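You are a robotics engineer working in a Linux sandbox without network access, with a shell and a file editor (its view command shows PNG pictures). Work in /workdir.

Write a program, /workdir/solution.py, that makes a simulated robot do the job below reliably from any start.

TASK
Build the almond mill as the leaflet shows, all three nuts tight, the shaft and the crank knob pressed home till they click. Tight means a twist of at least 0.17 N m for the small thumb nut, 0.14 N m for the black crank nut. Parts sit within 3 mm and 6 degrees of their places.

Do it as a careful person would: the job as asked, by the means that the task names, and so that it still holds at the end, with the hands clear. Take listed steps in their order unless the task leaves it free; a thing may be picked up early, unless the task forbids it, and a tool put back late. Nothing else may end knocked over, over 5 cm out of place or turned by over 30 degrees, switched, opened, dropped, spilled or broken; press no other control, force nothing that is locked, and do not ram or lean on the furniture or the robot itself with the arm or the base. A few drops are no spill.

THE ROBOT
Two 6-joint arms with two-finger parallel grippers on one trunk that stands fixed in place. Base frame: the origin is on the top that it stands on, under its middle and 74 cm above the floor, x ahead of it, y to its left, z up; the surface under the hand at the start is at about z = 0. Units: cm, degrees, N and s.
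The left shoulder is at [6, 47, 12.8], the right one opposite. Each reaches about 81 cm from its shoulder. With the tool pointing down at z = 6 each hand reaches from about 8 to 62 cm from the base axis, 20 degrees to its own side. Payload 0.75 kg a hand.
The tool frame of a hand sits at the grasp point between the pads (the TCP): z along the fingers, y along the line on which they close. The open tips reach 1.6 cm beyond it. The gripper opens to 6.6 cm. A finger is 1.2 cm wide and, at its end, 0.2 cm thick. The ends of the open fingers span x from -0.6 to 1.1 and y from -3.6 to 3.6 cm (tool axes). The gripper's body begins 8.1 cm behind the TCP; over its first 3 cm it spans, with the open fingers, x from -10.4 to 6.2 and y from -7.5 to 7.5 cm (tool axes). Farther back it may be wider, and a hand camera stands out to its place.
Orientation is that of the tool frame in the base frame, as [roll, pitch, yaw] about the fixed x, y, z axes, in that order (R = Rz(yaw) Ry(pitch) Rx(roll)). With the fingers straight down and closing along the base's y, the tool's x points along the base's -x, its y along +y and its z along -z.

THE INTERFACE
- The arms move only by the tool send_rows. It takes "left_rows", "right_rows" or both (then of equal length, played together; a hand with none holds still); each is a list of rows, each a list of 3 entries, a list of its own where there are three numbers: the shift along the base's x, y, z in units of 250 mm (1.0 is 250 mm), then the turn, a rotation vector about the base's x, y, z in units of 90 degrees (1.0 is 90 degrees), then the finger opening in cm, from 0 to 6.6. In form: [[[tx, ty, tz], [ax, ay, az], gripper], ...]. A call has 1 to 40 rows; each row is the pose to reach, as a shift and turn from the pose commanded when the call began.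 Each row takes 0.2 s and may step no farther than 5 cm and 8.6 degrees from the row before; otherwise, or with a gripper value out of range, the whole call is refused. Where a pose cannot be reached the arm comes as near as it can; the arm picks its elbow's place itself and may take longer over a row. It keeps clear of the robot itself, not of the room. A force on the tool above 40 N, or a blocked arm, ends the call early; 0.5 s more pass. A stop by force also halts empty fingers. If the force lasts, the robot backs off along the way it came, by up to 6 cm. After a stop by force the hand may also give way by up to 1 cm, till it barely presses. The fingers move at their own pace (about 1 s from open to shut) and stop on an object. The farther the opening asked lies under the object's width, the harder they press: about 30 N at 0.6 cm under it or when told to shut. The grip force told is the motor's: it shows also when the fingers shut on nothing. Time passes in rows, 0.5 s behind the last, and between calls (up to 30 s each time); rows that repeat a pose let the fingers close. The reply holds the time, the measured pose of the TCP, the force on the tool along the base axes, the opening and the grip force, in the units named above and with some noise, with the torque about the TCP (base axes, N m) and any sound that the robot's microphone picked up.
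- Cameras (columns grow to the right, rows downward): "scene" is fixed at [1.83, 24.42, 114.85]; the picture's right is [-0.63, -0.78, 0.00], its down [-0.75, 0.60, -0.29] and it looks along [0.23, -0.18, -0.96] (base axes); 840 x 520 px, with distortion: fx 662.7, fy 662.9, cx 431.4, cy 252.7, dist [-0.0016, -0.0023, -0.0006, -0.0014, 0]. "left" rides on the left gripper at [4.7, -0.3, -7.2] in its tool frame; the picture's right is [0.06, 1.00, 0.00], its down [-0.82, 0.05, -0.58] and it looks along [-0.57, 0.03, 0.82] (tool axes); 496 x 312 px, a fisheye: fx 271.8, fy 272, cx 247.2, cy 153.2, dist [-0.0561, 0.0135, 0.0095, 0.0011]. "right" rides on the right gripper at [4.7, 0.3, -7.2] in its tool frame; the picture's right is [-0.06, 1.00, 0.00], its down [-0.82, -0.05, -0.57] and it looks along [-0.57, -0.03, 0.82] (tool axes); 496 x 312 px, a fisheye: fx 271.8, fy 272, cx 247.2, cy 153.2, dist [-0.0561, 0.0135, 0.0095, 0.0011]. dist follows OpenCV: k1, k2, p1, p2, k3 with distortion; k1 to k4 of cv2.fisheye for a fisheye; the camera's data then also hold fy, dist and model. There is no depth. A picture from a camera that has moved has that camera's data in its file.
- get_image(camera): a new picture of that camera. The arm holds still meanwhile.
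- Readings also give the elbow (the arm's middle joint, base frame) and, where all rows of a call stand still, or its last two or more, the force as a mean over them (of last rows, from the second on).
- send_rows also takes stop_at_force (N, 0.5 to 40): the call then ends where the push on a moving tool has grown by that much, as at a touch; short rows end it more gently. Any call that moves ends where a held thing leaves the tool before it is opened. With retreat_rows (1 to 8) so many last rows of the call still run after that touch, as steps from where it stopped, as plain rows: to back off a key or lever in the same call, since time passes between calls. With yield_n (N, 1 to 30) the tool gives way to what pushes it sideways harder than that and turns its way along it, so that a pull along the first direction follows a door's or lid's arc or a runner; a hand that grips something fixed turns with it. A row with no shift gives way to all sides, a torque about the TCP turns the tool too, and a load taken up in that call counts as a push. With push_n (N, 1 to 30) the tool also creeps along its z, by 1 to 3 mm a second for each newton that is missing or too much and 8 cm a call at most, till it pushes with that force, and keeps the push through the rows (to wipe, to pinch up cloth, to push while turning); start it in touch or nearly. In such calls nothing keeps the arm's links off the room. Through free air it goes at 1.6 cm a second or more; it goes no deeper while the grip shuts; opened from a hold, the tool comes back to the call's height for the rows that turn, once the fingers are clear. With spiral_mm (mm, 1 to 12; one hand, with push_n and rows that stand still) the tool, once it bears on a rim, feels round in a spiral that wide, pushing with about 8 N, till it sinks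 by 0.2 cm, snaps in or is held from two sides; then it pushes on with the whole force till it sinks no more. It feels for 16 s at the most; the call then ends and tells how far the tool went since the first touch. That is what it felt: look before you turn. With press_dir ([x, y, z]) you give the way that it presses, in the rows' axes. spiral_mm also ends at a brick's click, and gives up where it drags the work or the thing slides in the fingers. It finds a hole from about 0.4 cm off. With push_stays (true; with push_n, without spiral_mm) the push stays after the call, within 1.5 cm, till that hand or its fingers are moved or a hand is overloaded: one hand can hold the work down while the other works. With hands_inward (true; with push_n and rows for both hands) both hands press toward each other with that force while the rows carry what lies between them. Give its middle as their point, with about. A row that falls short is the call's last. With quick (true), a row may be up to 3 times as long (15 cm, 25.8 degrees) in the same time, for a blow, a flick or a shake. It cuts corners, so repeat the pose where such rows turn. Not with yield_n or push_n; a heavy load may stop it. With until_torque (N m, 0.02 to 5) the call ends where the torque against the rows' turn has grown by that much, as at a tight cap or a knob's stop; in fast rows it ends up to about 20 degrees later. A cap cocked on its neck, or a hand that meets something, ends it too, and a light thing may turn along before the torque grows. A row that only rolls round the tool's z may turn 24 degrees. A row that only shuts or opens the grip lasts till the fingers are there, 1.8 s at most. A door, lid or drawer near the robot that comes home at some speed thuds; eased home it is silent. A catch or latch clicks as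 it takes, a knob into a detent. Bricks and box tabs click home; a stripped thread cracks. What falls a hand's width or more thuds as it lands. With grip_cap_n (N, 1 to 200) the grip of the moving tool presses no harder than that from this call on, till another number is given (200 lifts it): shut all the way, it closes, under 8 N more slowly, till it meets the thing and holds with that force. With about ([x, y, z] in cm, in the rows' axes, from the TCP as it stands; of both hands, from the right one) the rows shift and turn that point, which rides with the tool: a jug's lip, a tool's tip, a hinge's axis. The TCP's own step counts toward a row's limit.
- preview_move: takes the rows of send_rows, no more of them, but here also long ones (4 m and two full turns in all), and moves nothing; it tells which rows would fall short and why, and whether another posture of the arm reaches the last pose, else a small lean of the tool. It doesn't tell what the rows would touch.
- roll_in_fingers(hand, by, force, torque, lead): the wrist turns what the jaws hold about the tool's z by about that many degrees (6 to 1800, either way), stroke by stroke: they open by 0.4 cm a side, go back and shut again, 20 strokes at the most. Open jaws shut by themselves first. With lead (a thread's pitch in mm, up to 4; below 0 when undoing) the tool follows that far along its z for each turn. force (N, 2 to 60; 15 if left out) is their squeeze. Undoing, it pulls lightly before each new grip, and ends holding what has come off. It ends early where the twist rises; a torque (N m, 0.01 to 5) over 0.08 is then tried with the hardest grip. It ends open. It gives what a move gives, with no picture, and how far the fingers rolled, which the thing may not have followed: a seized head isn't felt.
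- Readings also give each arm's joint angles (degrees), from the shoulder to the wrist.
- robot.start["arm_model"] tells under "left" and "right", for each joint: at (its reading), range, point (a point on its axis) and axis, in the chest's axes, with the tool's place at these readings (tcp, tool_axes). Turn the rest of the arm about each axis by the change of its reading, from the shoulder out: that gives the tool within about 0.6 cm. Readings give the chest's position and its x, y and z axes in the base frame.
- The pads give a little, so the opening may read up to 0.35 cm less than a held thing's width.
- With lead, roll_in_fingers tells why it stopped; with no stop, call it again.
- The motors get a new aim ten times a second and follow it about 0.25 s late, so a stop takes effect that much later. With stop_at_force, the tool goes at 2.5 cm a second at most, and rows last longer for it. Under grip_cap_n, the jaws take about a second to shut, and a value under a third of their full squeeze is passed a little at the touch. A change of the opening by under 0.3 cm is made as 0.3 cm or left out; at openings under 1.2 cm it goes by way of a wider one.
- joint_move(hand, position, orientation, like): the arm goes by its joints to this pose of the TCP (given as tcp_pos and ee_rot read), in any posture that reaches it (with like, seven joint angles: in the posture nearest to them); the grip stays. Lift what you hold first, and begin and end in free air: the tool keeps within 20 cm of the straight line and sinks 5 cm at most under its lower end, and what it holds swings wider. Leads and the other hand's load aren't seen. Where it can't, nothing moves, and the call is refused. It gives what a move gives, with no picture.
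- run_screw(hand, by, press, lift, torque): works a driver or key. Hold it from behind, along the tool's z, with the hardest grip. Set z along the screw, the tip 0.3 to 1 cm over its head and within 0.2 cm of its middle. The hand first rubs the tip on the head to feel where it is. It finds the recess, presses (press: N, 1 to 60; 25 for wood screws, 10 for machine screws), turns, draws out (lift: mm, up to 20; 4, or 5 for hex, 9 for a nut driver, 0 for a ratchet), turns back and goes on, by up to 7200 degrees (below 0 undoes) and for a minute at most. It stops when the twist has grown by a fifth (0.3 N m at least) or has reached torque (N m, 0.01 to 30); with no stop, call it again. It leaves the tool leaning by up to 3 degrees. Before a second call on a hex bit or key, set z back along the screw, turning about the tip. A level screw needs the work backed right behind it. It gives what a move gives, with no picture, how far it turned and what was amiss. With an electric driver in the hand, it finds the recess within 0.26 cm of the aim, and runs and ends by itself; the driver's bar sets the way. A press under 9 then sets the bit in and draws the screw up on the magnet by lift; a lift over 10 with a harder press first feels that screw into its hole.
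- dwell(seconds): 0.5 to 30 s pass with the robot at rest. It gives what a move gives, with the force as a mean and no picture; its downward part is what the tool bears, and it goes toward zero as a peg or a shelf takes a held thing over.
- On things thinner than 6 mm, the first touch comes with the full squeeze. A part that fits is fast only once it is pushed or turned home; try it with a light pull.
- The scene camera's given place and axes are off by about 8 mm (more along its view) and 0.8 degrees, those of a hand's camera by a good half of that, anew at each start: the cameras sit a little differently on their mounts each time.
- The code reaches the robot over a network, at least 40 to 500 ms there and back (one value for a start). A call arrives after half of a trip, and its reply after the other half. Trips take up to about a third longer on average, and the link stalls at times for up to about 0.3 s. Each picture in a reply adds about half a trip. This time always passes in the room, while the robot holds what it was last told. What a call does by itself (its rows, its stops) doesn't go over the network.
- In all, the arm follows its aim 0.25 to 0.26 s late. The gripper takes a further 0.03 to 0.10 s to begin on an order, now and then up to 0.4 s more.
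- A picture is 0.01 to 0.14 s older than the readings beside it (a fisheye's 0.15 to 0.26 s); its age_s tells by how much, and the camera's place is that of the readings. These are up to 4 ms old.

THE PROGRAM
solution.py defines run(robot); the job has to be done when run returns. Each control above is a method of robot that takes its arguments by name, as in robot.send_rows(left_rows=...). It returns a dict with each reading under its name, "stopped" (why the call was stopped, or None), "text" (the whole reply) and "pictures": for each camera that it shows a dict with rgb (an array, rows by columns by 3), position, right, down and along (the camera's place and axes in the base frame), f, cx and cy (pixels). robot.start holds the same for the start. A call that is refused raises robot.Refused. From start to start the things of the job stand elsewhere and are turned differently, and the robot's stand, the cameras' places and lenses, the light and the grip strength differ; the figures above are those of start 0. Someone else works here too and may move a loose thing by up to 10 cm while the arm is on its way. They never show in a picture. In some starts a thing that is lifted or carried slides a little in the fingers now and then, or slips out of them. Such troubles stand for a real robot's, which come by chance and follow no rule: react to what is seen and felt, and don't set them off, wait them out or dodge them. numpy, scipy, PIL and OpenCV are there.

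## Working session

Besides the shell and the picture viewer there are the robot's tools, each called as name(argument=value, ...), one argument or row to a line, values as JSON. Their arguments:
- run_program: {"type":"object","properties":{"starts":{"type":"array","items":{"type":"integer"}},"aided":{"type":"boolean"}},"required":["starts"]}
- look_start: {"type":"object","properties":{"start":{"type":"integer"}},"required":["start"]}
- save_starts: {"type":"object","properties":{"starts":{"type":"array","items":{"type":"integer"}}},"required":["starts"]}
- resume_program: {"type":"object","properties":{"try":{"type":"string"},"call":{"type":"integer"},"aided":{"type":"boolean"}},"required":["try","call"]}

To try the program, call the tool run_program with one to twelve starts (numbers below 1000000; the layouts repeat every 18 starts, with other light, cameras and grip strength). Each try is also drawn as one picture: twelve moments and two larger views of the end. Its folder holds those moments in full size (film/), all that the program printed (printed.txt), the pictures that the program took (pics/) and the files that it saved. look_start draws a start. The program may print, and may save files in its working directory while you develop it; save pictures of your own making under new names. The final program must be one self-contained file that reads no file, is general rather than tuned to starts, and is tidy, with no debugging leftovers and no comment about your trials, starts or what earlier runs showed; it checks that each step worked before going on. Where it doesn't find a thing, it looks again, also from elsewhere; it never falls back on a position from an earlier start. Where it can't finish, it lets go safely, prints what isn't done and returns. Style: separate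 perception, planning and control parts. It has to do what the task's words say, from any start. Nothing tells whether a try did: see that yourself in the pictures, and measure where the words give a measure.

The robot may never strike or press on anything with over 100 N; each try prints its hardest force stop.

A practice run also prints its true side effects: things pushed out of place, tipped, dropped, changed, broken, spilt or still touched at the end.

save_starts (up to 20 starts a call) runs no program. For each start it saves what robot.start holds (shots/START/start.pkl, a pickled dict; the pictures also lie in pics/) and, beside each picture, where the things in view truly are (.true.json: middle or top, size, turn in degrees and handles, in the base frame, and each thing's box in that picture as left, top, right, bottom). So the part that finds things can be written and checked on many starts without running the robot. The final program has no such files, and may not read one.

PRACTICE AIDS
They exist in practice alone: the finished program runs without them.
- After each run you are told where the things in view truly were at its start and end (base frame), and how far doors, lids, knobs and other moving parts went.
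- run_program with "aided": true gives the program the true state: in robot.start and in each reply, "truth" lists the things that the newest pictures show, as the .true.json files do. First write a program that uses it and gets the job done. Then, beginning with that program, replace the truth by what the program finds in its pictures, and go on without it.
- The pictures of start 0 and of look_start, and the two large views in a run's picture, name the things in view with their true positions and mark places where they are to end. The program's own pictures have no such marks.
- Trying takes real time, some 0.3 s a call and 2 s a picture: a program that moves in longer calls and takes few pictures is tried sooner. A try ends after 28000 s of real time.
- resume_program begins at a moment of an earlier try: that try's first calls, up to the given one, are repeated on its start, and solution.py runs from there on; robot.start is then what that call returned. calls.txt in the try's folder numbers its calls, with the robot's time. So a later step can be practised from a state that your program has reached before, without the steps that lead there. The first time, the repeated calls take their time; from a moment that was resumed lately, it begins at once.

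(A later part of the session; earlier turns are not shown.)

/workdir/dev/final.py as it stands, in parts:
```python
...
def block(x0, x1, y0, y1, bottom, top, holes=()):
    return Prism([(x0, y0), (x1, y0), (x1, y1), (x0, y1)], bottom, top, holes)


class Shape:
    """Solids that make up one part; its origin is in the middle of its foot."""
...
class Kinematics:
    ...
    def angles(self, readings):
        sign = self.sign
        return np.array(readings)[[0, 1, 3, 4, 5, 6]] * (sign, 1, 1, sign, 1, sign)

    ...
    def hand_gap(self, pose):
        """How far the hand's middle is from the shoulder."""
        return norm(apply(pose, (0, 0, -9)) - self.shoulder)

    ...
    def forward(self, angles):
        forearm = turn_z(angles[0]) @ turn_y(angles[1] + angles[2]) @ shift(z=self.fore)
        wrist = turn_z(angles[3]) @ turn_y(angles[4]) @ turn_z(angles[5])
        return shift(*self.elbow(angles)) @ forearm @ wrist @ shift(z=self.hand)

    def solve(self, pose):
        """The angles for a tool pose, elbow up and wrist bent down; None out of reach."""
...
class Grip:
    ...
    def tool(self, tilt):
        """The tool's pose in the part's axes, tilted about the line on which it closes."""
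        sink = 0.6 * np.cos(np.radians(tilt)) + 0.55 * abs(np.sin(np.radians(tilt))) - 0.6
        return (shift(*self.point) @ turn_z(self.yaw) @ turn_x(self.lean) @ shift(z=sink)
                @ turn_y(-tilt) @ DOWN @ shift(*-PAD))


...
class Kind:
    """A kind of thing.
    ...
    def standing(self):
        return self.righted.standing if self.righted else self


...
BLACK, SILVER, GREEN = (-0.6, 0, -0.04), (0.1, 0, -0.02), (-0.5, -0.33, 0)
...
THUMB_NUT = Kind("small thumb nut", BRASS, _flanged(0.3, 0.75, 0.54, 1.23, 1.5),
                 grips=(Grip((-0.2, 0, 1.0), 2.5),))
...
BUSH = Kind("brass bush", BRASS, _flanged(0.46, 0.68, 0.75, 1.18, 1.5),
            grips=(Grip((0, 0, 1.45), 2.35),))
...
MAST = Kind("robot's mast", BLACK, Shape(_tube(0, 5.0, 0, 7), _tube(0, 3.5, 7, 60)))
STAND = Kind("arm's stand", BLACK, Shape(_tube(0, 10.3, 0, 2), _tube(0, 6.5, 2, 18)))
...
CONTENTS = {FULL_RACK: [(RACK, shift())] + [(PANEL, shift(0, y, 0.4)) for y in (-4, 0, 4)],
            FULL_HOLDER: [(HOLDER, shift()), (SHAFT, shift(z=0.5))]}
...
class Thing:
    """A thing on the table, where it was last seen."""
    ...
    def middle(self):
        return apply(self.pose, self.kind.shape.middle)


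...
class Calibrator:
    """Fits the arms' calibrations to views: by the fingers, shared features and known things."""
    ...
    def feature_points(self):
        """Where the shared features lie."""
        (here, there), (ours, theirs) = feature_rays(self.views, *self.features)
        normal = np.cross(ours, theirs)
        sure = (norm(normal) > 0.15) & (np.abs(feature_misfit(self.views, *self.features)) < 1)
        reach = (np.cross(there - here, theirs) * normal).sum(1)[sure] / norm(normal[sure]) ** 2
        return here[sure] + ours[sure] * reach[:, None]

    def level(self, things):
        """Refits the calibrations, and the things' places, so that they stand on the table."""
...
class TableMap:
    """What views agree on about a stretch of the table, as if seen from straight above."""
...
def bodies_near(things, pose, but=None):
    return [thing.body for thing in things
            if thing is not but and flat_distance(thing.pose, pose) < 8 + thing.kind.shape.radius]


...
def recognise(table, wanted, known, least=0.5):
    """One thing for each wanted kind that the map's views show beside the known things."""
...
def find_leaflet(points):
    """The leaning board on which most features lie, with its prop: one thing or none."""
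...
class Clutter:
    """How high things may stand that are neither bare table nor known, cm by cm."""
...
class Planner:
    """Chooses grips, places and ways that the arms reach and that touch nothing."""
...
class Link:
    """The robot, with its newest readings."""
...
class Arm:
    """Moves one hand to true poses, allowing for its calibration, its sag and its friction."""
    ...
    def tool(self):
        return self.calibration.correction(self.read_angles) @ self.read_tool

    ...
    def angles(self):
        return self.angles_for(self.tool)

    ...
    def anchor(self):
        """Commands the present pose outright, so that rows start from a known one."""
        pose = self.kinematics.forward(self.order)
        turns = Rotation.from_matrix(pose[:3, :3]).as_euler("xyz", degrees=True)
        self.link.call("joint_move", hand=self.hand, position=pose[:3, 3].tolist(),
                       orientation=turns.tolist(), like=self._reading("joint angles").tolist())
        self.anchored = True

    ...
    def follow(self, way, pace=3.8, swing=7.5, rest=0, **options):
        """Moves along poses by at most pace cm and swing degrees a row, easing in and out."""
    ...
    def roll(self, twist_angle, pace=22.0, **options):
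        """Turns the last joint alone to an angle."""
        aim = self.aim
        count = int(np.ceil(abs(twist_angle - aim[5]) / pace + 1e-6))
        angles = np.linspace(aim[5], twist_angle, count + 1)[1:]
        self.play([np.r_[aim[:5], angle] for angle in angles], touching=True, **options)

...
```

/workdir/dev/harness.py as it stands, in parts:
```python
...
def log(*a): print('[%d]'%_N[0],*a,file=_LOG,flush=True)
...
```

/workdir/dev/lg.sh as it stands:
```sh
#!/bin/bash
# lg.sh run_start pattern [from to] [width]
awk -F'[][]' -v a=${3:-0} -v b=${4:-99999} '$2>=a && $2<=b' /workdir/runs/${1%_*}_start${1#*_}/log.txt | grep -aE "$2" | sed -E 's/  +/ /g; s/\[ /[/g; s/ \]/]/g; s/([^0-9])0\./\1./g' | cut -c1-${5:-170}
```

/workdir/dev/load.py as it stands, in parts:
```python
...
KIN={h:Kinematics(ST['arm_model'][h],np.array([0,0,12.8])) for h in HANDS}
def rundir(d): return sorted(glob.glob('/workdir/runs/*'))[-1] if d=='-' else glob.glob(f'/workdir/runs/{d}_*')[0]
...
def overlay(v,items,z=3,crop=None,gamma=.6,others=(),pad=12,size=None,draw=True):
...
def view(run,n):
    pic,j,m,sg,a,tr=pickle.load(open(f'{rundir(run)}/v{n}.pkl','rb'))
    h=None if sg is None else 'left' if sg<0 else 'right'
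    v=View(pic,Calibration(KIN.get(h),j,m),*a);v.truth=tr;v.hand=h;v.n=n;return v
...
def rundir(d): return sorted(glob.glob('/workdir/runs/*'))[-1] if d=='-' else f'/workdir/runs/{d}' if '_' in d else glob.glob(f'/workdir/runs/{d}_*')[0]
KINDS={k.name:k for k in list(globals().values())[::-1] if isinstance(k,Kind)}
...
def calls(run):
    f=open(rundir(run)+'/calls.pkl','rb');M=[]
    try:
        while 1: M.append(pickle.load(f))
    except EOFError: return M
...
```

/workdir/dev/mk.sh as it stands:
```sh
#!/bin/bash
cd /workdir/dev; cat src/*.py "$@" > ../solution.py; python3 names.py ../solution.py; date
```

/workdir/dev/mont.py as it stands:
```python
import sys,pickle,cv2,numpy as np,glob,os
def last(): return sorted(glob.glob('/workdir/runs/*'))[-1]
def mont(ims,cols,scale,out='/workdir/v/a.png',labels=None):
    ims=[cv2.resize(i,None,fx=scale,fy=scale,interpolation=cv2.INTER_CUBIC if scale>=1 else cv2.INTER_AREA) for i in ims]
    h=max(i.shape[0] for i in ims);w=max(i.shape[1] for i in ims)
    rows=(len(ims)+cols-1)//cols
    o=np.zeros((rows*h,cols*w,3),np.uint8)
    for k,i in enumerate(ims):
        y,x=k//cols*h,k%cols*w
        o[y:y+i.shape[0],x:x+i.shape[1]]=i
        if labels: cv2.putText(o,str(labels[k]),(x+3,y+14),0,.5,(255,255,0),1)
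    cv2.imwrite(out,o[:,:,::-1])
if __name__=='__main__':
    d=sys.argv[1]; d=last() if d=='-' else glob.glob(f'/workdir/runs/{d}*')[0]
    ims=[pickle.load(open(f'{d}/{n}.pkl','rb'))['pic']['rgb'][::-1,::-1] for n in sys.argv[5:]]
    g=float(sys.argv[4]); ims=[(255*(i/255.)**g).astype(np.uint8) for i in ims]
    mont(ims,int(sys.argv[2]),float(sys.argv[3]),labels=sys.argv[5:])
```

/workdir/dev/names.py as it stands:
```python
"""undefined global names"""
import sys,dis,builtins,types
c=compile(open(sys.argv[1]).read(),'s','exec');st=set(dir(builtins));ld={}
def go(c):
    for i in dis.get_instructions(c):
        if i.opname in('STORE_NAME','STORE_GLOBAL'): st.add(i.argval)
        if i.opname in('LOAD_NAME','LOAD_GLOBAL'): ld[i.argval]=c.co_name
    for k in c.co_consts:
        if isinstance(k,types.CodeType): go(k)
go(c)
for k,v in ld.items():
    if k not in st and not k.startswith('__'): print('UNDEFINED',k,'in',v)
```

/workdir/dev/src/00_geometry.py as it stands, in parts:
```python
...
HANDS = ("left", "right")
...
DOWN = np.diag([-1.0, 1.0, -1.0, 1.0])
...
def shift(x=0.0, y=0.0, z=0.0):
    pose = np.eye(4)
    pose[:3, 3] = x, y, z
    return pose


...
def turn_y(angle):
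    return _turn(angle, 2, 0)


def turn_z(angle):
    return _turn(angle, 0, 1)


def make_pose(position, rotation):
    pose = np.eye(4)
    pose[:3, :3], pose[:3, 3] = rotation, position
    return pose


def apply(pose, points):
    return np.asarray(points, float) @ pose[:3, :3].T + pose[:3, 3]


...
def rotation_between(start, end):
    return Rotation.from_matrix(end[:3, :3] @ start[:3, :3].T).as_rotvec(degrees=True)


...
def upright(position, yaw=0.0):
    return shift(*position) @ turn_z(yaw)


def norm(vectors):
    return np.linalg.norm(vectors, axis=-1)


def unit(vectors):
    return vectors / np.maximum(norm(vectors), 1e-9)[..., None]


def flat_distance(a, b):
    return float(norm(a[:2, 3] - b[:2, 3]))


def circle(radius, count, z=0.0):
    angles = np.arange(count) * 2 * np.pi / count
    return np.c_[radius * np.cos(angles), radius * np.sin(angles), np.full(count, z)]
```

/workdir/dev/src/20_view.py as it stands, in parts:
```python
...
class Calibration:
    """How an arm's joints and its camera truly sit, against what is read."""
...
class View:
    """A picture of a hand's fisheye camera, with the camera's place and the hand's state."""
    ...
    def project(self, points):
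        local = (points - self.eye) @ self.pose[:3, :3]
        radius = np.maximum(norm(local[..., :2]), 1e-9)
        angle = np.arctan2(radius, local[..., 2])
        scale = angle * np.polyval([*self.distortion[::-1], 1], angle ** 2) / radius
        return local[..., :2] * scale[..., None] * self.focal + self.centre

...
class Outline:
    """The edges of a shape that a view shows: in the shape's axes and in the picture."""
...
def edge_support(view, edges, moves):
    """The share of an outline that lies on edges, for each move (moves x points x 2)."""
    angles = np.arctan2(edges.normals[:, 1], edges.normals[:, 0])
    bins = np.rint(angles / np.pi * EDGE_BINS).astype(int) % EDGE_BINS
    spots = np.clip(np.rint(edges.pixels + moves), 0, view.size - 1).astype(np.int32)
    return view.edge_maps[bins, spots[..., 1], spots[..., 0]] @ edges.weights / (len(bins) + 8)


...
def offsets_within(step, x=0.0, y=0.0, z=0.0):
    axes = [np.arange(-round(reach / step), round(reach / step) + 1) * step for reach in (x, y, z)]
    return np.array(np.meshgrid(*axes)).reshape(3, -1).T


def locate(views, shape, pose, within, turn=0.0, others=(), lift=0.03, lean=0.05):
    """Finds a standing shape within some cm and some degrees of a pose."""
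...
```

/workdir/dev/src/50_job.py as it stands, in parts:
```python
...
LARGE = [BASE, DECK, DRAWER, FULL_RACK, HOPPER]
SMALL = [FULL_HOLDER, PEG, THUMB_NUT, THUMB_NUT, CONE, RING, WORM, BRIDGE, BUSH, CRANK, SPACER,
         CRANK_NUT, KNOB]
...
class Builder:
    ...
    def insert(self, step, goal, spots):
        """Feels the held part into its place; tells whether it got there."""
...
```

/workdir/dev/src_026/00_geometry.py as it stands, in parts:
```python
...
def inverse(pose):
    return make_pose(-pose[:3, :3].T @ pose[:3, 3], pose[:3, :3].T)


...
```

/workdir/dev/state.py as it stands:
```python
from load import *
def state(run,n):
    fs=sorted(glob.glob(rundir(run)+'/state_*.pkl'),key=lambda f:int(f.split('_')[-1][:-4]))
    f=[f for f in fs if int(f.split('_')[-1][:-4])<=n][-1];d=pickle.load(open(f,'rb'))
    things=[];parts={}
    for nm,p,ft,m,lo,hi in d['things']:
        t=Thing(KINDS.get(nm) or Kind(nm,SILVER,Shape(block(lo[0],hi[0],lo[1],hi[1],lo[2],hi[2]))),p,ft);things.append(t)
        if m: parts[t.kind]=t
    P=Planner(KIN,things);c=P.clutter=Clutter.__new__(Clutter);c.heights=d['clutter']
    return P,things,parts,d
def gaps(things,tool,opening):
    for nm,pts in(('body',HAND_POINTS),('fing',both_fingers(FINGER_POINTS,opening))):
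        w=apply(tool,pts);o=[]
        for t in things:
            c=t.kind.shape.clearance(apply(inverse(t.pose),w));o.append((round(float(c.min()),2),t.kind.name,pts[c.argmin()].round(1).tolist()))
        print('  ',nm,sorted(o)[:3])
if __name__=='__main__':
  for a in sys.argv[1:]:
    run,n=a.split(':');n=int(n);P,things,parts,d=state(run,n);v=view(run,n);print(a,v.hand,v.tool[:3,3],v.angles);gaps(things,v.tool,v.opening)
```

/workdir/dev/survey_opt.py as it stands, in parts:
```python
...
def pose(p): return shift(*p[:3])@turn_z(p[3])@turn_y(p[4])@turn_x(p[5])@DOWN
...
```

```bash
cd /workdir/dev; cp final.py ../solution.py; cat load.py; ls ../runs/043_start100/pics | grep png | tr '\n' ' ' | cut -c1-900; echo; grep get_image ../runs/043_start100/calls.txt | awk '{printf "%d:%s ",NR,$1}' | cut -c1-700; echo; grep -a 'RIVAL\|MISSING' ../runs/044_start100/log.txt; ./lg.sh 044_100 'thing|SEEN small|====='
```

```text
import os
os.environ.setdefault('OMP_NUM_THREADS','1')
import glob,pickle,sys,time,json
exec(compile(''.join(open(f).read() for f in sorted(glob.glob('/workdir/dev/src/*.py'))),'/workdir/dev/all.py','exec'))
open('/workdir/dev/all.py','w').write(''.join(open(f).read() for f in sorted(glob.glob('/workdir/dev/src/*.py'))))
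from mont import mont
np.set_printoptions(precision=2,suppress=True,linewidth=170)
ST=pickle.load(open('/workdir/shots/0/start.pkl','rb'))
KIN={h:Kinematics(ST['arm_model'][h],np.array([0,0,12.8])) for h in HANDS}
def rundir(d): return sorted(glob.glob('/workdir/runs/*'))[-1] if d=='-' else glob.glob(f'/workdir/runs/{d}_*')[0]
def oldview(run,name,cal=None):
    d=pickle.load(open(f'{rundir(run)}/{name}.pkl','rb'));h=d['cam']
    if h=='scene': return View(d['pic'],Calibration())
    q=KIN[h].angles(d[h+'_joint angles'])
    v=View(d['pic'],cal[h] if cal else Calibration(KIN[h]),q,make_pose(d[h+'_tcp_pos'],KIN[h].forward(q)[:3,:3]),d[h+'_gripper_width']);v.hand=h;v.name=name
    return v
def overlay(v,items,z=3,crop=None,gamma=.6,others=(),pad=12,size=None,draw=True):
    im=(255*(v.rgb/255.)**gamma).astype(np.uint8);P=[]
    for sh,T in items: P.append(outline(v,sh,T,[o for o in list(items)+list(others) if o[1] is not T],spacing=3).pixels)
    x0=y0=0
    if crop is not None:
        a=v.project(apply(items[crop][1],items[crop][0].hull));c=(a.min(0)+a.max(0))/2;r=min((a.max(0)-a.min(0)).max()/2+pad,156)
        x0,y0=np.clip(c-r,0,v.size-2*r).astype(int);im=im[y0:y0+int(2*r),x0:x0+int(2*r)]
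        if size: z=size/im.shape[0]
    im=cv2.resize(im,None,fx=z,fy=z,interpolation=cv2.INTER_CUBIC)
    for p,col in zip(P if draw else [],itertools.cycle([(255,0,0),(0,255,255),(255,0,255),(0,0,255)])):
        for u in p: cv2.circle(im,tuple(np.rint(((u-(x0,y0)+.5)*z-.5)*8).astype(int).tolist()),5,col,-1,cv2.LINE_AA,3)
    return im[::-1,::-1] if v.fisheye else im
def view(run,n):
    pic,j,m,sg,a,tr=pickle.load(open(f'{rundir(run)}/v{n}.pkl','rb'))
    h=None if sg is None else 'left' if sg<0 else 'right'
    v=View(pic,Calibration(KIN.get(h),j,m),*a);v.truth=tr;v.hand=h;v.n=n;return v
def views(run): return [view(run,n) for n in sorted(int(os.path.basename(f)[1:-4]) for f in glob.glob(rundir(run)+'/v*.pkl'))]
def rundir(d): return sorted(glob.glob('/workdir/runs/*'))[-1] if d=='-' else f'/workdir/runs/{d}' if '_' in d else glob.glob(f'/workdir/runs/{d}_*')[0]
KINDS={k.name:k for k in list(globals().values())[::-1] if isinstance(k,Kind)}
KINDS.update({k.name+'#%d'%i:k for i,k in enumerate(FALLEN)})
def true_pose(t):
    k=KINDS[t['name']];return upright(t['centre'],t['yaw'])@shift(*-(np.array((0,-.8,2.35)) if k is DRAWER else k.shape.middle))
def truths(V):
    D={(t['name'],tuple(t['centre'])):t for v in V for t in v.truth if t['name'] in KINDS};out=[]
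    for t in D.values():
        P=true_pose(t);k=KINDS[t['name']];P[2,3]=.4 if k in(PANEL,SHAFT) else 0;out.append(Thing(k,P))
    return out
def survey(run):
    V=views(run);cal={h:Calibration(KIN[h],*c) for h,c in pickle.load(open(rundir(run)+'/cal.pkl','rb')).items()}
    for v in V:
        if v.hand: v.calibrate(cal[v.hand])
    return V,cal
def dots(im,u,col=(255,0,0),z=1,r=1):
    im=np.ascontiguousarray(im)
    for p in u: cv2.circle(im,tuple(np.rint(((p+.5)*z-.5)*8).astype(int).tolist()),int(8*r),col,-1,cv2.LINE_AA,3)
    return im
def calls(run):
    f=open(rundir(run)+'/calls.pkl','rb');M=[]
    try:
        while 1: M.append(pickle.load(f))
    except EOFError: return M
def jac(k,q):
    T=k.forward(q);J=[]
    for d in 1e-3*np.eye(6):
        U=k.forward(q+d);J.append(np.r_[(U-T)[:3,3]/100/np.radians(1e-3),rotation_between(T,U)/1e-3])
    return np.array(J)
def log(*a): pass
def mark(*a): pass
def truth(*a): pass
def show(*a): pass
000_left.png 000_right.png 000_scene.png 005_left.png 007_left.png 010_left.png 012_left.png 015_left.png 017_left.png 020_left.png 023_left.png 025_left.png 028_left.png 034_right.png 036_right.png 039_right.png 041_right.png 044_right.png 046_right.png 049_right.png 051_right.png 055_left.png 058_left.png 061_left.png 063_left.png 066_left.png 073_left.png 077_left.png 081_left.png 097_left.png 1042_left.png 1044_left.png 116_left.png 118_left.png 120_left.png 123_left.png 125_left.png 132_left.png 136_left.png 1399_left.png 1401_left.png 140_left.png 148_left.png 166_left.png 168_left.png 170_left.png 173_left.png 1753_left.png 1755_left.png 175_left.png 181_left.png 186_left.png 189_left.png 196_left.png 200_left.png 2106_left.png 2108_left.png 211_left.png 213_left.png 215_left.png 218_left.png 220_left.png 226_left.png 230_left.png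 234_left.png 240_left.png 2458_left.png 2460_left.

1:4 2:6 3:8 4:10 5:12 6:14 7:16 8:18 9:20 10:22 11:26 12:28 13:30 14:32 15:34 16:36 17:38 18:40 19:43 20:45 21:47 22:49 23:51 24:57 25:61 26:64 27:78 28:95 29:97 30:99 31:101 32:103 33:109 34:113 35:116 36:124 37:140 38:142 39:144 40:146 41:148 42:154 43:158 44:161 45:167 46:171 47:181 48:183 49:185 50:187 51:189 52:195 53:199 54:202 55:208 56:219 57:221 58:223 59:225 60:227 61:233 62:237 63:240 64:245 65:254 66:256 67:258 68:260 69:262 70:268 71:272 72:275 73:630 74:632 75:986 76:988 77:1338 78:1340 79:1688 80:1690 81:2037 82:2039 83:2386 84:2388 85:2742 86:2744 

[40] MISSING [] 18
[261] RIVAL brass bush 0.59
[40] thing robot's mast [. . 30.] yaw .0 tilt .0
[40] thing arm's stand [6. 46.99 9.] yaw .0 tilt .0
[40] thing arm's stand [6. -47.01 9.] yaw .0 tilt .0
[40] thing leaflet [64.98 9.97 8.55] yaw -87.9 tilt 59.7
[40] thing mill base [32.57 11.05 4.63] yaw -83.0 tilt .1
[40] thing green deck plate [40.69 48.33 1.01] yaw 83.2 tilt .0
[40] thing meal drawer [24.75 -3.91 2.37] yaw 87.4 tilt .0
[40] thing panel rack [44.32 26.64 .6] yaw 90.1 tilt .0
[40] thing side panel [48.32 26.65 2.8] yaw 90.1 tilt .0
[40] thing side panel [44.32 26.64 2.8] yaw 90.1 tilt .0
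[40] thing side panel [40.32 26.64 2.8] yaw 90.1 tilt .0
[40] thing copper hopper [37.51 -19.65 2.46] yaw -.0 tilt .0
[40] thing shaft holder [47.28 -3.29 1.28] yaw -.0 tilt .0
[40] thing mill shaft [47.28 -3.29 6.13] yaw -.0 tilt .0
[40] thing peg rest [28.82 -10.3 .55] yaw .0 tilt .0
[40] thing small thumb nut [21.95 46.54 .72] yaw .0 tilt .0
[40] thing small thumb nut [25.07 24.03 .73] yaw -.0 tilt .0
[40] thing cone burr [12.74 2.2 1.07] yaw -.0 tilt .0
[40] thing ring burr [46.61 15.49 1.06] yaw .0 tilt .0
[40] thing feed worm [46.71 -15.08 1.1] yaw .0 tilt .0
[40] thing black bridge [22.91 -22.63 .66] yaw 44.1 tilt .0
[40] thing brass bush [18.66 15.49 .76] yaw -.0 tilt .0
[40] thing mill crank [12.61 8.13 1.13] yaw -12.8 tilt .0
[40] thing copper spacer [7.09 -11.59 .41] yaw -.0 tilt .0
[40] thing black crank nut [23.25 30.42 .7] yaw -.0 tilt .0
[40] thing crank knob [37.98 35.19 1.81] yaw -.0 tilt .0
[45] ===== side panel att 0>0 left cost .2 tilt 0 spot False
[86] ===== side panel att 0>0 left cost .3 tilt 0 spot False
[127] ===== side panel att 0>0 left cost .3 tilt 0 spot False
[168] ===== meal drawer att 0>0 left cost 1.7 tilt -7 spot False
[214] ===== green deck plate att 0>0 left cost .3 tilt 0 spot False
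[249] ===== small thumb nut att 0>0 left cost .6 tilt 0 spot False
[255] SEEN small thumb nut 1 sup .67 96 [-.02 .06 -.] [25.05 24.09 .73] yaw -45.0 tilt .0 ([25.3, 23.9, .8], -36.0, 0)
[261] SEEN small thumb nut 2 sup .69 212 [.01 -.05 -.07] [25.06 24.05 .66] yaw -45.0 tilt .0 ([25.3, 23.9, .8], -36.0, 0)
```

```bash
cd /workdir/dev; sed -i 's/return im\[::-1,::-1\] if v.fisheye else im/return im[::-1,::-1]/' load.py; cat >> load.py <<'E'
def wrap(angle, period=360.0): return (angle + period / 2) % period - period / 2
E
cat > fp.py <<'E'
"""views from the pictures of a try without harness"""
from state import *
def _cam(h):
    v=view('044_start100',4 if h=='left' else 30);assert v.hand==h;T=inverse(v.read_tool)@v.read_pose
    p=pickle.load(open(rundir('044_start100')+'/v%d.pkl'%v.n,'rb'))[0];T[:3,3]=apply(inverse(v.read_tool),p['position']);return T
CAM={h:_cam(h) for h in HANDS}
def pics(run):
    fs=sorted([f for f in glob.glob(rundir(run)+'/pics/*.png') if '/000_' not in f],key=lambda f:int(os.path.basename(f).split('_')[0]))
    ns=[int(l.split()[0]) for l in open(rundir(run)+'/calls.txt') if 'get_image' in l]
    assert len(fs)==len(ns),(len(fs),len(ns));return dict(zip(ns,fs))
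def pv(run,n,cal=None,opening=6.59):
    f=pics(run)[n];h=f[:-4].split('_')[-1];p=json.load(open(f[:-3]+'json'));p['rgb']=cv2.imread(f)[...,::-1].copy()
    T=make_pose(p['position'],Rotation.from_matrix(np.array([p[k] for k in('right','down','along')]).T).as_matrix())@inverse(CAM[h])
    v=View(p,cal[h] if cal else Calibration(KIN[h]),KIN[h].solve(T),T,opening);v.hand=h;v.n=n;return v
def resurvey(run,cache=True):
    f=rundir(run)+'/resurvey.pkl';ns=list(pics(run))[:18]
    if not(cache and os.path.exists(f)):
        V=[pv(run,n) for n in ns];cal={h:Calibration(KIN[h]) for h in HANDS}
        things=[Thing(MAST,shift())]+[Thing(STAND,shift(*KIN[h].shoulder[:2])) for h in HANDS]
        C=Calibrator(cal,{h:[v for v in V if v.hand==h] for h in HANDS});scr=find_leaflet(C.feature_points());things+=scr
        table=TableMap(C.views,scr);found=recognise(table,LARGE,things);found+=recognise(table,SMALL,things+found);C.level(found)
        things+=[Thing(k,t.pose@p) for t in found for k,p in CONTENTS.get(t.kind,[(t.kind,shift())])]
        pickle.dump(({h:(c.joints,c.mount) for h,c in cal.items()},[(t.kind.name,t.pose,t.kind.shape.low,t.kind.shape.high) for t in things],Clutter(C.views,things).heights),open(f,'wb'))
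    c,th,cl=pickle.load(open(f,'rb'));cal={h:Calibration(KIN[h],*c[h]) for h in HANDS}
    things=[Thing(KINDS.get(nm) or Kind(nm,SILVER,Shape(block(lo[0],hi[0],lo[1],hi[1],lo[2],hi[2]))),p) for nm,p,lo,hi in th]
    P=Planner(KIN,things);P.clutter=Clutter.__new__(Clutter);P.clutter.heights=cl
    return cal,things,P,[pv(run,n,cal) for n in ns]
def sheet(V,items=(),z=.85,cols=3,**k):
    ims=[]
    for v in V:
        im=np.ascontiguousarray(overlay(v,items,z=z,**k));cv2.putText(im,str(v.n),(4,14),0,.5,(255,255,0),1);ims.append(im)
    mont(ims,cols,1)
if __name__=='__main__':
    for run in sys.argv[1:]:
        cal,things,P,V=resurvey(run);print(run,len(things),'; '.join('%s %.1f %.1f'%(t.kind.name,*t.middle[:2]) for t in things[3:]))
E
(python3 fp.py 043_start100 043_start103 & python3 fp.py 043_start106 043_start107; wait); grep -ah -B1 RIVAL ../runs/04[014]*/log.txt ../runs/03[6-9]*/log.txt | grep -av '^--' | paste - - | sed -E 's/.*SEEN ([a-z ]+) 2 sup ([0-9.]+).*RIVAL [a-z ]+ ([0-9.]+)/\1,\2,\3/' | python3 -c "
import sys,collections
d=collections.defaultdict(list)
for l in sys.stdin:
    k,a,b=l.strip().split(',')[:3];d[k].append(round(float(a)-float(b),2))
for k,v in d.items(): print(k,len(v),sorted(v)[:12],sorted(v)[len(v)//2])"
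```

```text
043_start100 26 leaflet 64.5 9.9; mill base 32.6 11.0; green deck plate 40.7 48.2; meal drawer 23.9 -3.9; panel rack 44.3 26.6; side panel 48.3 26.6; side panel 44.3 26.6; side panel 40.3 26.6; copper hopper 37.5 -19.6; shaft holder 47.3 -3.3; mill shaft 47.3 -3.3; peg rest 22.9 -36.9; small thumb nut 22.0 46.5; small thumb nut 25.1 24.0; cone burr 12.8 2.2; ring burr 46.6 15.4; feed worm 46.7 -15.1; black bridge 22.9 -22.6; brass bush 18.7 15.4; mill crank 12.6 8.1; copper spacer 7.1 -11.6; black crank nut 23.3 30.4; crank knob 38.0 35.1
043_start103 26 leaflet 63.9 6.7; mill base 37.9 9.0; green deck plate 39.5 47.6; meal drawer 8.6 19.7; panel rack 44.6 26.4; side panel 48.6 26.4; side panel 44.6 26.4; side panel 40.6 26.4; copper hopper 34.5 -5.8; shaft holder 47.7 -3.5; mill shaft 47.7 -3.5; peg rest 29.2 -10.6; small thumb nut 62.2 35.0; small thumb nut 27.0 30.4; cone burr 41.3 -17.3; ring burr 21.6 16.6; feed worm 23.6 -3.0; black bridge 50.5 -24.4; brass bush 26.4 5.6; mill crank 11.3 -14.0; copper spacer 18.2 7.9; black crank nut 27.7 38.5; crank knob 9.7 36.0
043_start106 25 leaflet 64.3 13.5; mill base 35.0 10.2; green deck plate 43.3 47.8; meal drawer 12.3 26.6; panel rack 44.8 26.6; side panel 48.8 26.7; side panel 44.8 26.6; side panel 40.8 26.6; copper hopper 41.6 -12.3; shaft holder 47.9 -3.2; mill shaft 47.9 -3.2; peg rest 29.6 -10.2; small thumb nut 28.5 24.0; small thumb nut 14.5 37.3; cone burr 58.6 -13.7; ring burr 19.7 -1.6; black bridge 22.1 13.0; brass bush 33.7 -9.8; mill crank 38.0 -1.7; copper spacer 26.3 -25.9; black crank nut 27.7 40.4; crank knob 21.5 43.2
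043_start107 26 leaflet 63.5 20.3; mill base 35.3 19.2; green deck plate 56.5 53.7; meal drawer 36.1 54.5; panel rack 44.3 36.3; side panel 48.3 36.3; side panel 44.3 36.3; side panel 40.3 36.4; copper hopper 48.5 -9.8; shaft holder 47.3 6.5; mill shaft 47.3 6.5; peg rest 28.9 -0.5; small thumb nut 24.5 52.5; small thumb nut 29.9 40.8; cone burr 37.5 -9.2; ring burr 29.3 -6.1; feed worm 8.2 32.9; black bridge 37.6 3.3; brass bush 15.4 10.8; mill crank 18.8 -9.0; copper spacer 24.3 3.3; black crank nut 23.0 12.5; crank knob 25.1 47.5
small thumb nut 89 [-0.04, -0.03, -0.03, -0.01, 0.04, 0.04, 0.04, 0.05, 0.05, 0.07, 0.08, 0.09] 0.16
cone burr 47 [0.21, 0.22, 0.22, 0.22, 0.22, 0.24, 0.24, 0.25, 0.25, 0.26, 0.26, 0.26] 0.28
brass bush 10 [0.27, 0.33, 0.36, 0.37, 0.37, 0.38, 0.4, 0.4, 0.41, 0.45] 0.38
black crank nut 7 [0.41, 0.42, 0.43, 0.49, 0.5, 0.51, 0.57] 0.49
```

```bash
cd /workdir/dev; cat > /tmp/a.py <<'E'
import sys;sys.path.insert(0,'/workdir/dev')
from fp import *
run='043_start100';cal,things,P,V=resurvey(run)
ns=[n for n in pics(run) if 250<n<700];print(ns)
W=[pv(run,n,cal,o) for n,o in((268,6.59),(272,4.1),(275,2.4))]
for v in W: print(v.n,v.tool[:3,3])
t=min(things,key=lambda t:norm(t.middle-W[1].tool[:3,3]));print(t.kind.name,t.middle)
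for k in (THUMB_NUT,BUSH):
    f=locate(W[:2],k.shape,t.pose,.3,0,bodies_near(things,t.pose,t),lift=.3);print(k.name,f.support,f.pose[:3,3])
sheet(W+V[:6],z=.85)
E
python3 /tmp/a.py; cat ../runs/043_start100/printed.txt | head -3
```

```text
[254, 256, 258, 260, 262, 268, 272, 275, 630, 632]
268 [19.16 16.06  2.33]
272 [19.18 16.    1.73]
275 [38.96  6.23 14.15]
brass bush [18.68 15.43  0.75]
small thumb nut 0.49716813025123424 [19.06 15.23 -0.68]
brass bush 0.5232469812290982 [18.77 15.44 -0.12]
Setback: the small thumb nut does not get tight.
Setback: the small thumb nut does not get tight.
Setback: the small thumb nut does not get tight.
```

View /workdir/v/a.png

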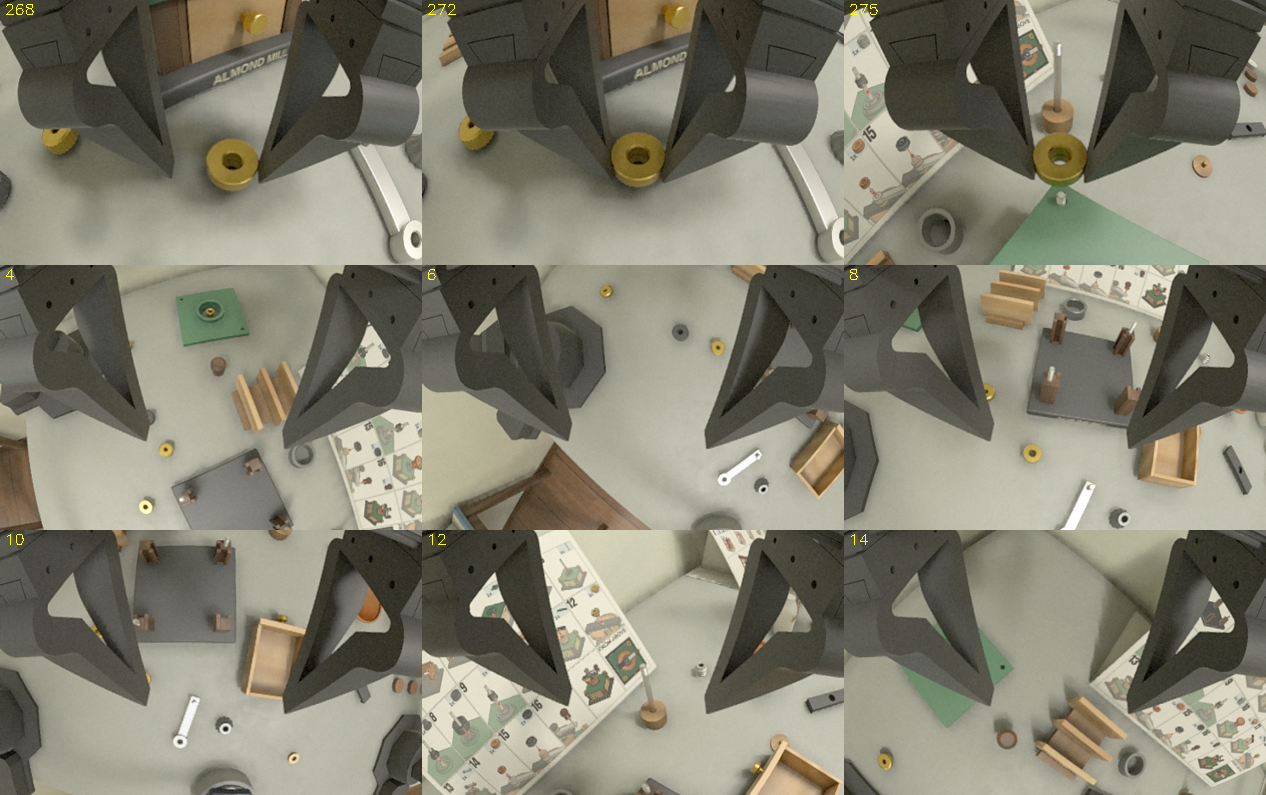

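```bash
cd /workdir/dev; cat > /tmp/a.py <<'E'
import sys;sys.path.insert(0,'/workdir/dev')
from fp import *
import re
from multiprocessing import Pool
def cases():
    for d in sorted(glob.glob('/workdir/runs/04[014]*')+glob.glob('/workdir/runs/03[5-9]*')):
        if not os.path.exists(d+'/log.txt'): continue
        a=b=None
        for l in open(d+'/log.txt',errors='ignore'):
            m=re.match(r'\[(\d+)\] (SEEN|GRIPPED|=====) (small thumb nut|brass bush) (\d|w|att \d+)',l)
            if not m: continue
            if m[2]=='=====': ok=m[4]=='att 0'
            elif m[4]=='1': a=int(m[1]);p=np.array(re.findall(r'\[([-\d. e]+)\]',l)[2].split(),float)
            elif m[4]=='2': b=int(m[1])
            elif m[4]=='w' and a and b and 'tilt 0' in l and locals().get('ok',1): yield os.path.basename(d),m[3],(a,b,int(m[1])),p;a=b=None
def bore(v,k,pose):
    out=[]
    for r in (.3,.46):
        pts=circle(r,32,1.5);P=apply(pose,pts);px=v.project(P);nm=unit(v.project(apply(pose,pts*(1.02,1.02,1)))-px)
        tg=unit(np.roll(px,-1,0)-np.roll(px,1,0));nm=tg[:,::-1]*(1,-1)
        mv=offsets_within(1,3,3)[:,None,:2];out.append(edge_support(v,Outline(pts,px,nm),mv).max())
    return out[0]-out[1]
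def one(c):
    run,name,ns,p=c
    if run=='043_start100':
        cal,things,_,_=resurvey(run);V=[pv(run,n,cal,o) for n,o in zip(ns,(6.59,4.1,2.25))]
    else: V=[view(run,n) for n in ns];things=state(run,ns[0])[1]
    if p[2]>1.2: return None
    pose=shift(*p[:2],p[2]-.75);oth=[t.body for t in things if 2<flat_distance(t.pose,pose)<10 and not t.kind.standing.name==name];R=[]
    for k in (THUMB_NUT,BUSH):
        f1=locate(V[:2],k.shape,pose,1.0,0,oth,lift=.003);f2=locate(V[:2],k.shape,f1.pose,.3,0,oth,lift=.3)
        f3=locate(V[1:2],k.shape,pose,1.0,0,oth,lift=.05)
        R.append((f1.support,f2.support,f3.support,bore(V[1],k,f2.pose),f2.pose[2,3]))
    R=np.array(R);return run,name,ns,*(R[0,:3]-R[1,:3]),R[0,3],R[1,3],V[2].opening,R[0,4],R[1,4]
C=list(cases())+[('043_start100','brass bush',(262,268,272),np.array([19.1,15.9,.75]))]
with Pool(2) as p: R=[r for r in p.map(one,C,2) if r]
print(R[-1][0],np.array(R[-1][3:]))
for nm in('small thumb nut','brass bush'):
    A=np.array([r[3:] for r in R if r[1]==nm]);print(nm,len(A));print(np.sort(A,0)[[0,1,2,3,len(A)//2,-4,-3,-2,-1]])
E
time python3 /tmp/a.py
```

```text
multiprocessing.pool.RemoteTraceback: 
"""
Traceback (most recent call last):
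  File "/tmp/a.py", line 27, in one
    else: V=[view(run,n) for n in ns];things=state(run,ns[0])[1]
                                             ~~~~~^^^^^^^^^^^
  File "/workdir/dev/state.py", line 4, in state
    f=[f for f in fs if int(f.split('_')[-1][:-4])<=n][-1];d=pickle.load(open(f,'rb'))
      ~~~~~~~~~~~~~~~~~~~~~~~~~~~~~~~~~~~~~~~~~~~~~~~~^^^^
IndexError: list index out of range
"""

The above exception was the direct cause of the following exception:

Traceback (most recent call last):
  File "/tmp/a.py", line 36, in <module>
    with Pool(2) as p: R=[r for r in p.map(one,C,2) if r]
                                     ~~~~~^^^^^^^^^
IndexError: list index out of range

real	0m22.589s
user	0m42.718s
sys	0m1.354s
```

```bash
cd /workdir/dev; cat > /tmp/b.py <<'E'
import sys;sys.path.insert(0,'/workdir/dev')
from fp import *
import re,subprocess
fs=subprocess.run("grep -alE 'out of reach|was blocked' /workdir/runs/0[34]*/log.txt /workdir/runs/02[5-9]*/log.txt",shell=True,capture_output=True,text=True).stdout.split()
for f in fs:
    run=f.split('/')[-2]
    for n,c,k,r,o in calls(run):
        if 'out of reach' in r['text'] or 'blocked' in r['text']:
            h='left' if 'left_rows' in k else 'right';K=KIN[h];q=K.angles(r[h+'_joint angles']);T=K.forward(q)
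            t=[l for l in r['text'].split('\n') if 'reach' in l or 'blocked' in l]
            print(run[:3],run[9:],n,h[0],len(o[0]),'at',q.round(0),'gap %.1f'%K.hand_gap(T),T[:3,3].round(0),'aim',o[0][-1].round(0),'%.1f'%K.hand_gap(K.forward(o[0][-1])),t[0][:150])
run='043_start103';cal,things,P,V=resurvey(run)
for n in list(pics(run))[-32:]:
    v=pv(run,n,cal);print(n,v.hand[0],v.tool[:3,3].round(1),v.angles.round(0),'%.1f'%KIN[v.hand].hand_gap(v.tool))
E
python3 /tmp/b.py | sed -E 's/  +/ /g; s/\. / /g; s/\.\]/]/g'; ./lg.sh 044_103 'knob' | head -5
```

```text
030 18 415 l 27 at [-60 -11 131 2 94 -76] gap 20.8 [14 35 12] aim [-60 -1 138 2 78 -76] 19.8 stopped in row 24 (left hand): the arm was blocked (arm near the robot's body); the commanded pose is now the measured one
030 18 419 l 9 at [-60 -6 135 2 85 -76] gap 20.1 [14 34 8] aim [-60 -1 138 2 78 -76] 19.7 left hand out of reach, approached as far as the arm can: row 5 (row 5: the arm would meet the robot's body; short by 1.7 cm and 0.0 degrees)
030 23 274 l 20 at [ -3 -6 135 1 86 69] gap 19.9 [21 47 8] aim [ -3 -1 138 1 79 70] 19.6 left hand out of reach, approached as far as the arm can: row 16 (row 16: the arm would meet the robot's body; short by 0.7 cm and 0.0 degrees)
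030 26 261 l 20 at [-104 -7 135 2 87 -71] gap 20.0 [ 3 33 9] aim [-104 -1 138 2 77 -71] 19.7 left hand out of reach, approached as far as the arm can: row 16 (row 16: the arm would meet the robot's body; short by 1.7 cm and 0.0 degrees)
030 29 1119 l 31 at [-62 -6 135 3 86 74] gap 20.0 [14 35 8] aim [-62 -1 137 3 79 74] 19.9 left hand out of reach, approached as far as the arm can: row 27 (row 27: the arm would meet the robot's body; short by 0.4 cm and 0.0 degrees)
030 31 1708 l 34 at [-73 -1 135 2 92 -73] gap 19.4 [10 35 8] aim [-74 -0 134 2 91 -74] 19.7 left hand out of reach, approached as far as the arm can: row 32 (row 32: the arm would meet the robot's body; short by 0.3 cm and 0.0 degrees)
030 34 412 l 20 at [-47 -7 135 -0 88 71] gap 19.8 [16 36 8] aim [-47 -1 138 -1 79 72] 19.4 left hand out of reach, approached as far as the arm can: row 16 (row 16: the arm would meet the robot's body; short by 1.2 cm and 0.0 degrees)
030 34 416 l 7 at [-47 -5 134 -0 86 71] gap 20.3 [16 36 8] aim [-48 0 136 -1 80 72] 20.4 left hand out of reach, approached as far as the arm can: row 3 (row 3: the arm would meet the robot's body; short by 1.3 cm and 0.0 degrees)
034 44 264 l 20 at [-104 -8 135 2 86 -71] gap 19.9 [ 3 33 9] aim [-104 -1 138 2 77 -71] 19.6 left hand out of reach, approached as far as the arm can: row 16 (row 16: the arm would meet the robot's body; short by 1.7 cm and 0.0 degrees)
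034 52 512 l 38 at [-47 -7 135 -0 88 71] gap 19.6 [15 37 9] aim [-47 -1 138 -1 79 72] 19.3 left hand out of reach, approached as far as the arm can: row 34 (row 34: the arm would meet the robot's body; short by 1.2 cm and 0.0 degrees)
036 60 278 l 25 at [-109 -9 113 46 86 175] gap 34.2 [10 16 22] aim [-103 11 127 57 60 -131] 32.7 left hand out of reach, approached as far as the arm can: row 6 (row 6: joint 6 at its end (1 is at the shoulder); short by 1.9 cm and 5.0 degrees)
036 60 280 l 7 at [-109 -9 112 46 86 175] gap 34.3 [10 15 23] aim [-109 -12 105 46 92 -173] 36.6 left hand out of reach, approached as far as the arm can: row 1 (row 1: joint 6 at its end (1 is at the shoulder); short by 0.6 cm and 1.0 degrees)
036 61 269 l 3 at [-44 54 66 34 123 -70] gap 45.4 [39 28 4] aim [-44 56 64 34 122 -70] 46.1 stopped in row 4 (left hand): the arm was blocked (hand on something outside); the commanded pose is now the measured one
036 67 394 r 20 at [144 -16 140 1 64 -13] gap 21.2 [-10 -36 7] aim [150 -17 148 -10 50 -81] 19.7 right hand out of reach, approached as far as the arm can: row 5 (row 5: the arm would meet the robot's body; short by 0.1 cm and 7.0 degrees)
040 78 619 l 16 at [-45 -3 136 -6 86 -3] gap 19.5 [14 36 7] aim [-45 2 138 -7 81 -11] 19.4 left hand out of reach, approached as far as the arm can: row 12 (row 12: the arm would meet the robot's body; short by 0.3 cm and 8.0 degrees)
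040 80 736 l 25 at [-114 -8 101 48 103 -175] gap 37.2 [ 9 17 29] aim [-114 11 127 49 72 148] 29.8 left hand out of reach, approached as far as the arm can: row 16 (row 16: joint 6 at its end (1 is at the shoulder); short by 3.4 cm and 4.0 degrees)
041 88 865 l 32 at [-167 -23 139 -24 81 1] gap 19.6 [-11 51 12] aim [-170 -19 136 -18 81 135] 20.8 left hand out of reach, approached as far as the arm can: row 10 (row 10: the arm would meet the robot's body; short by 0.1 cm and 4.0 degrees)
044 106 1037 l 32 at [-167 -23 139 -24 81 5] gap 19.9 [-11 51 12] aim [-169 -19 135 -18 82 136] 21.1 left hand out of reach, approached as far as the arm can: row 11 (row 11: the arm would meet the robot's body; short by 0.1 cm and 7.0 degrees)
028 18 249 l 18 at [-60 -17 140 2 81 -76] gap 18.1 [13 35 9] aim [-60 -13 146 2 71 -76] 16.7 left hand out of reach, approached as far as the arm can: row 14 (row 14: the arm would meet the robot's body; short by 1.7 cm and 1.0 degrees)
028 18 444 l 19 at [-60 -17 140 1 82 -76] gap 18.2 [13 35 9] aim [-61 -12 146 2 71 -76] 16.6 left hand out of reach, approached as far as the arm can: row 15 (row 15: the arm would meet the robot's body; short by 1.8 cm and 1.0 degrees)
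028 18 472 l 17 at [-60 -17 139 2 82 -75] gap 18.2 [14 35 9] aim [-60 -12 146 2 71 -76] 16.4 left hand out of reach, approached as far as the arm can: row 13 (row 13: the arm would meet the robot's body; short by 2.8 cm and 1.0 degrees)
028 19 1107 r 28 at [ 80 24 44 -2 125 2] gap 50.0 [13 -7 30] aim [ 82 14 71 -10 92 -116] 47.6 right hand out of reach, approached as far as the arm can: row 3 (row 3: joint 5 at its end (1 is at the shoulder); short by 1.4 cm and 0.0 degrees)
028 20 710 r 49 at [ 76 39 41 -10 126 -13] gap 50.5 [19 -5 19] aim [ 81 42 65 -9 106 -23] 47.3 right hand out of reach, approached as far as the arm can: row 38 (row 38: joint 5 at its end (1 is at the shoulder); short by 0.7 cm and 4.0 degrees)
[40] thing crank knob [9.87 35.72 1.8] yaw .0 tilt .0
[1310] ===== crank knob att 0>0 left cost 2.1 tilt -40 spot [14. 16.]
[1312] SEEN crank knob 1 sup .67 169 [-. .01 .] [9.87 35.74 1.8] yaw -75.0 tilt .0 None
[1319] SEEN crank knob 2 sup .75 325 [. -.07 .07] [9.87 35.67 1.87] yaw -75.0 tilt .0 None
[1323] GRIPPED crank knob w 2.66 sup .75 152 tilt .0 moved [. .04 .] d [.03 .04 -.15]Traceback (most recent call last):
  File "/tmp/b.py", line 11, in <module>
    print(run[:3],run[9:],n,h[0],len(o[0]),'at',q.round(0),'gap %.1f'%K.hand_gap(T),T[:3,3].round(0),'aim',o[0][-1].round(0),'%.1f'%K.hand_gap(K.forward(o[0][-1])),t[0][:150])
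                                     ~^^^
IndexError: list index out of range
```

```bash
cd /workdir/dev; cat > x16.py <<'E'

def run(robot):
    link=Link(robot);arm=Arm(link,'left');K=arm.kinematics
    home=K.forward(np.array([-30,15,95,0,70,0.]));arm.follow([home],rest=2);arm.anchor();home=K.forward(arm.order)
    rng=np.random.default_rng(1);out=[];t0=_time.time()
    while len(out)<900 and _time.time()-t0<330:
        r=rng.uniform(8,30);p=K.shoulder*(1,1,0)+apply(turn_z(-30),(r,0,rng.choice([rng.uniform(2,8),rng.uniform(2,25)])))
        T=upright(p,rng.uniform(0,360))@turn_y(rng.uniform(-50,50))@DOWN;q=K.solve(T)
        if q is None or q[2]<120 or q[2]>155 or abs(q[3])>100 or not 15<q[4]<120 or abs(q[5])>160 or K.hand_gap(T)<14 or K.hand_gap(T)>25: continue
        far=K.forward(q+(0,0,105-q[2],0,0,0));q0=arm.order
        way=[K.forward(a) for a in np.linspace(q0,q+(0,0,105-q[2],0,0,0),4)[1:]]+[K.forward(a) for a in np.linspace(q+(0,0,105-q[2],0,0,0),q,3)[1:]]
        rows=[[((P[:3,3]-home[:3,3])/25).tolist(),(rotation_between(home,P)/90).tolist(),6.6] for P in way]
        try: t=robot.preview_move(left_rows=rows)['text']
        except robot.Refused as e: t='REF '+str(e)
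        out.append((q,t))
    _pk.dump(out,open('prev.pkl','wb'));print(len(out))
E
./mk.sh harness.py x16.py; sed -i 's/things=state(run,ns\[0\])\[1\]/things=state(run,max(ns[0],int(sorted(glob.glob(rundir(run)+"\/state_*"))[0].split("_")[-1][:-4])))[1]/' /tmp/a.py; (python3 /tmp/a.py > /tmp/a.out 2>&1 &) ; python3 - <<'E' | sed -E 's/  +/ /g; s/\. / /g; s/\.\]/]/g'
from fp import *
run='043_start103';cal,things,P,V=resurvey(run)
for n in list(pics(run))[-28:-8]:
    v=pv(run,n,cal);print(n,v.hand[0],v.tool[:3,3].round(1),v.angles.round(0),'%.1f'%KIN[v.hand].hand_gap(v.tool))
print(cal['left'].joints)
E
```

```text
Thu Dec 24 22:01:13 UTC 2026
1140 l [36.4 12.3 22.6] [-49 21 62 1 97 -72] 49.7
1142 l [27.4 38.7 5.1] [-22 -12 140 1 53 68] 23.1
1148 l [27.4 38.6 2.7] [-22 -8 142 1 47 -7] 23.1
1152 l [27.3 38.6 2.3] [-22 -8 143 1 46 -7] 22.9
1155 l [36.2 12.7 22.9] [-49 21 61 1 99 2] 49.6
1315 l [39.9 12.1 20.2] [-48 23 64 6 89 -41] 50.6
1317 l [39.5 12 23.2] [-49 23 58 6 95 33] 51.3
1328 l [39.9 12 20.4] [-48 22 64 6 89 -41] 50.6
1330 l [39.4 12 23.2] [-49 23 58 6 95 33] 51.3
1332 l [ 9.6 32.9 6.4] [-76 0 134 1 86 -75] 20.3
1343 l [12.6 34.3 5.7] [-54 4 134 -5 87 69] 20.4
1351 l [ 9.8 32.5 5.9] [-75 6 132 1 88 -75] 21.4
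1364 l [10.9 30.2 10.5] [-76 -8 129 3 89 4] 22.6
1366 l [12.6 30.9 10.4] [-65 -8 129 -1 89 -4] 22.6
1368 l [19.1 34.2 13.1] [-31 -16 129 -11 88 152] 22.7
1373 l [11.2 29.9 7.2] [-76 -3 131 3 83 4] 22.5
1375 l [ 8.3 29.5 10.5] [-89 -8 129 6 89 9] 22.7
1377 l [19.7 35.2 13.1] [-29 -16 129 -10 89 154] 22.7
1379 l [19.4 41.5 20.9] [-12 -38 127 -7 97 128] 22.8
1381 l [ 8.8 29.8 22.1] [-88 -16 113 7 113 13] 27.7
[ 0.39 -0.28 0.33 -1.07 -0.66 0.13]
```

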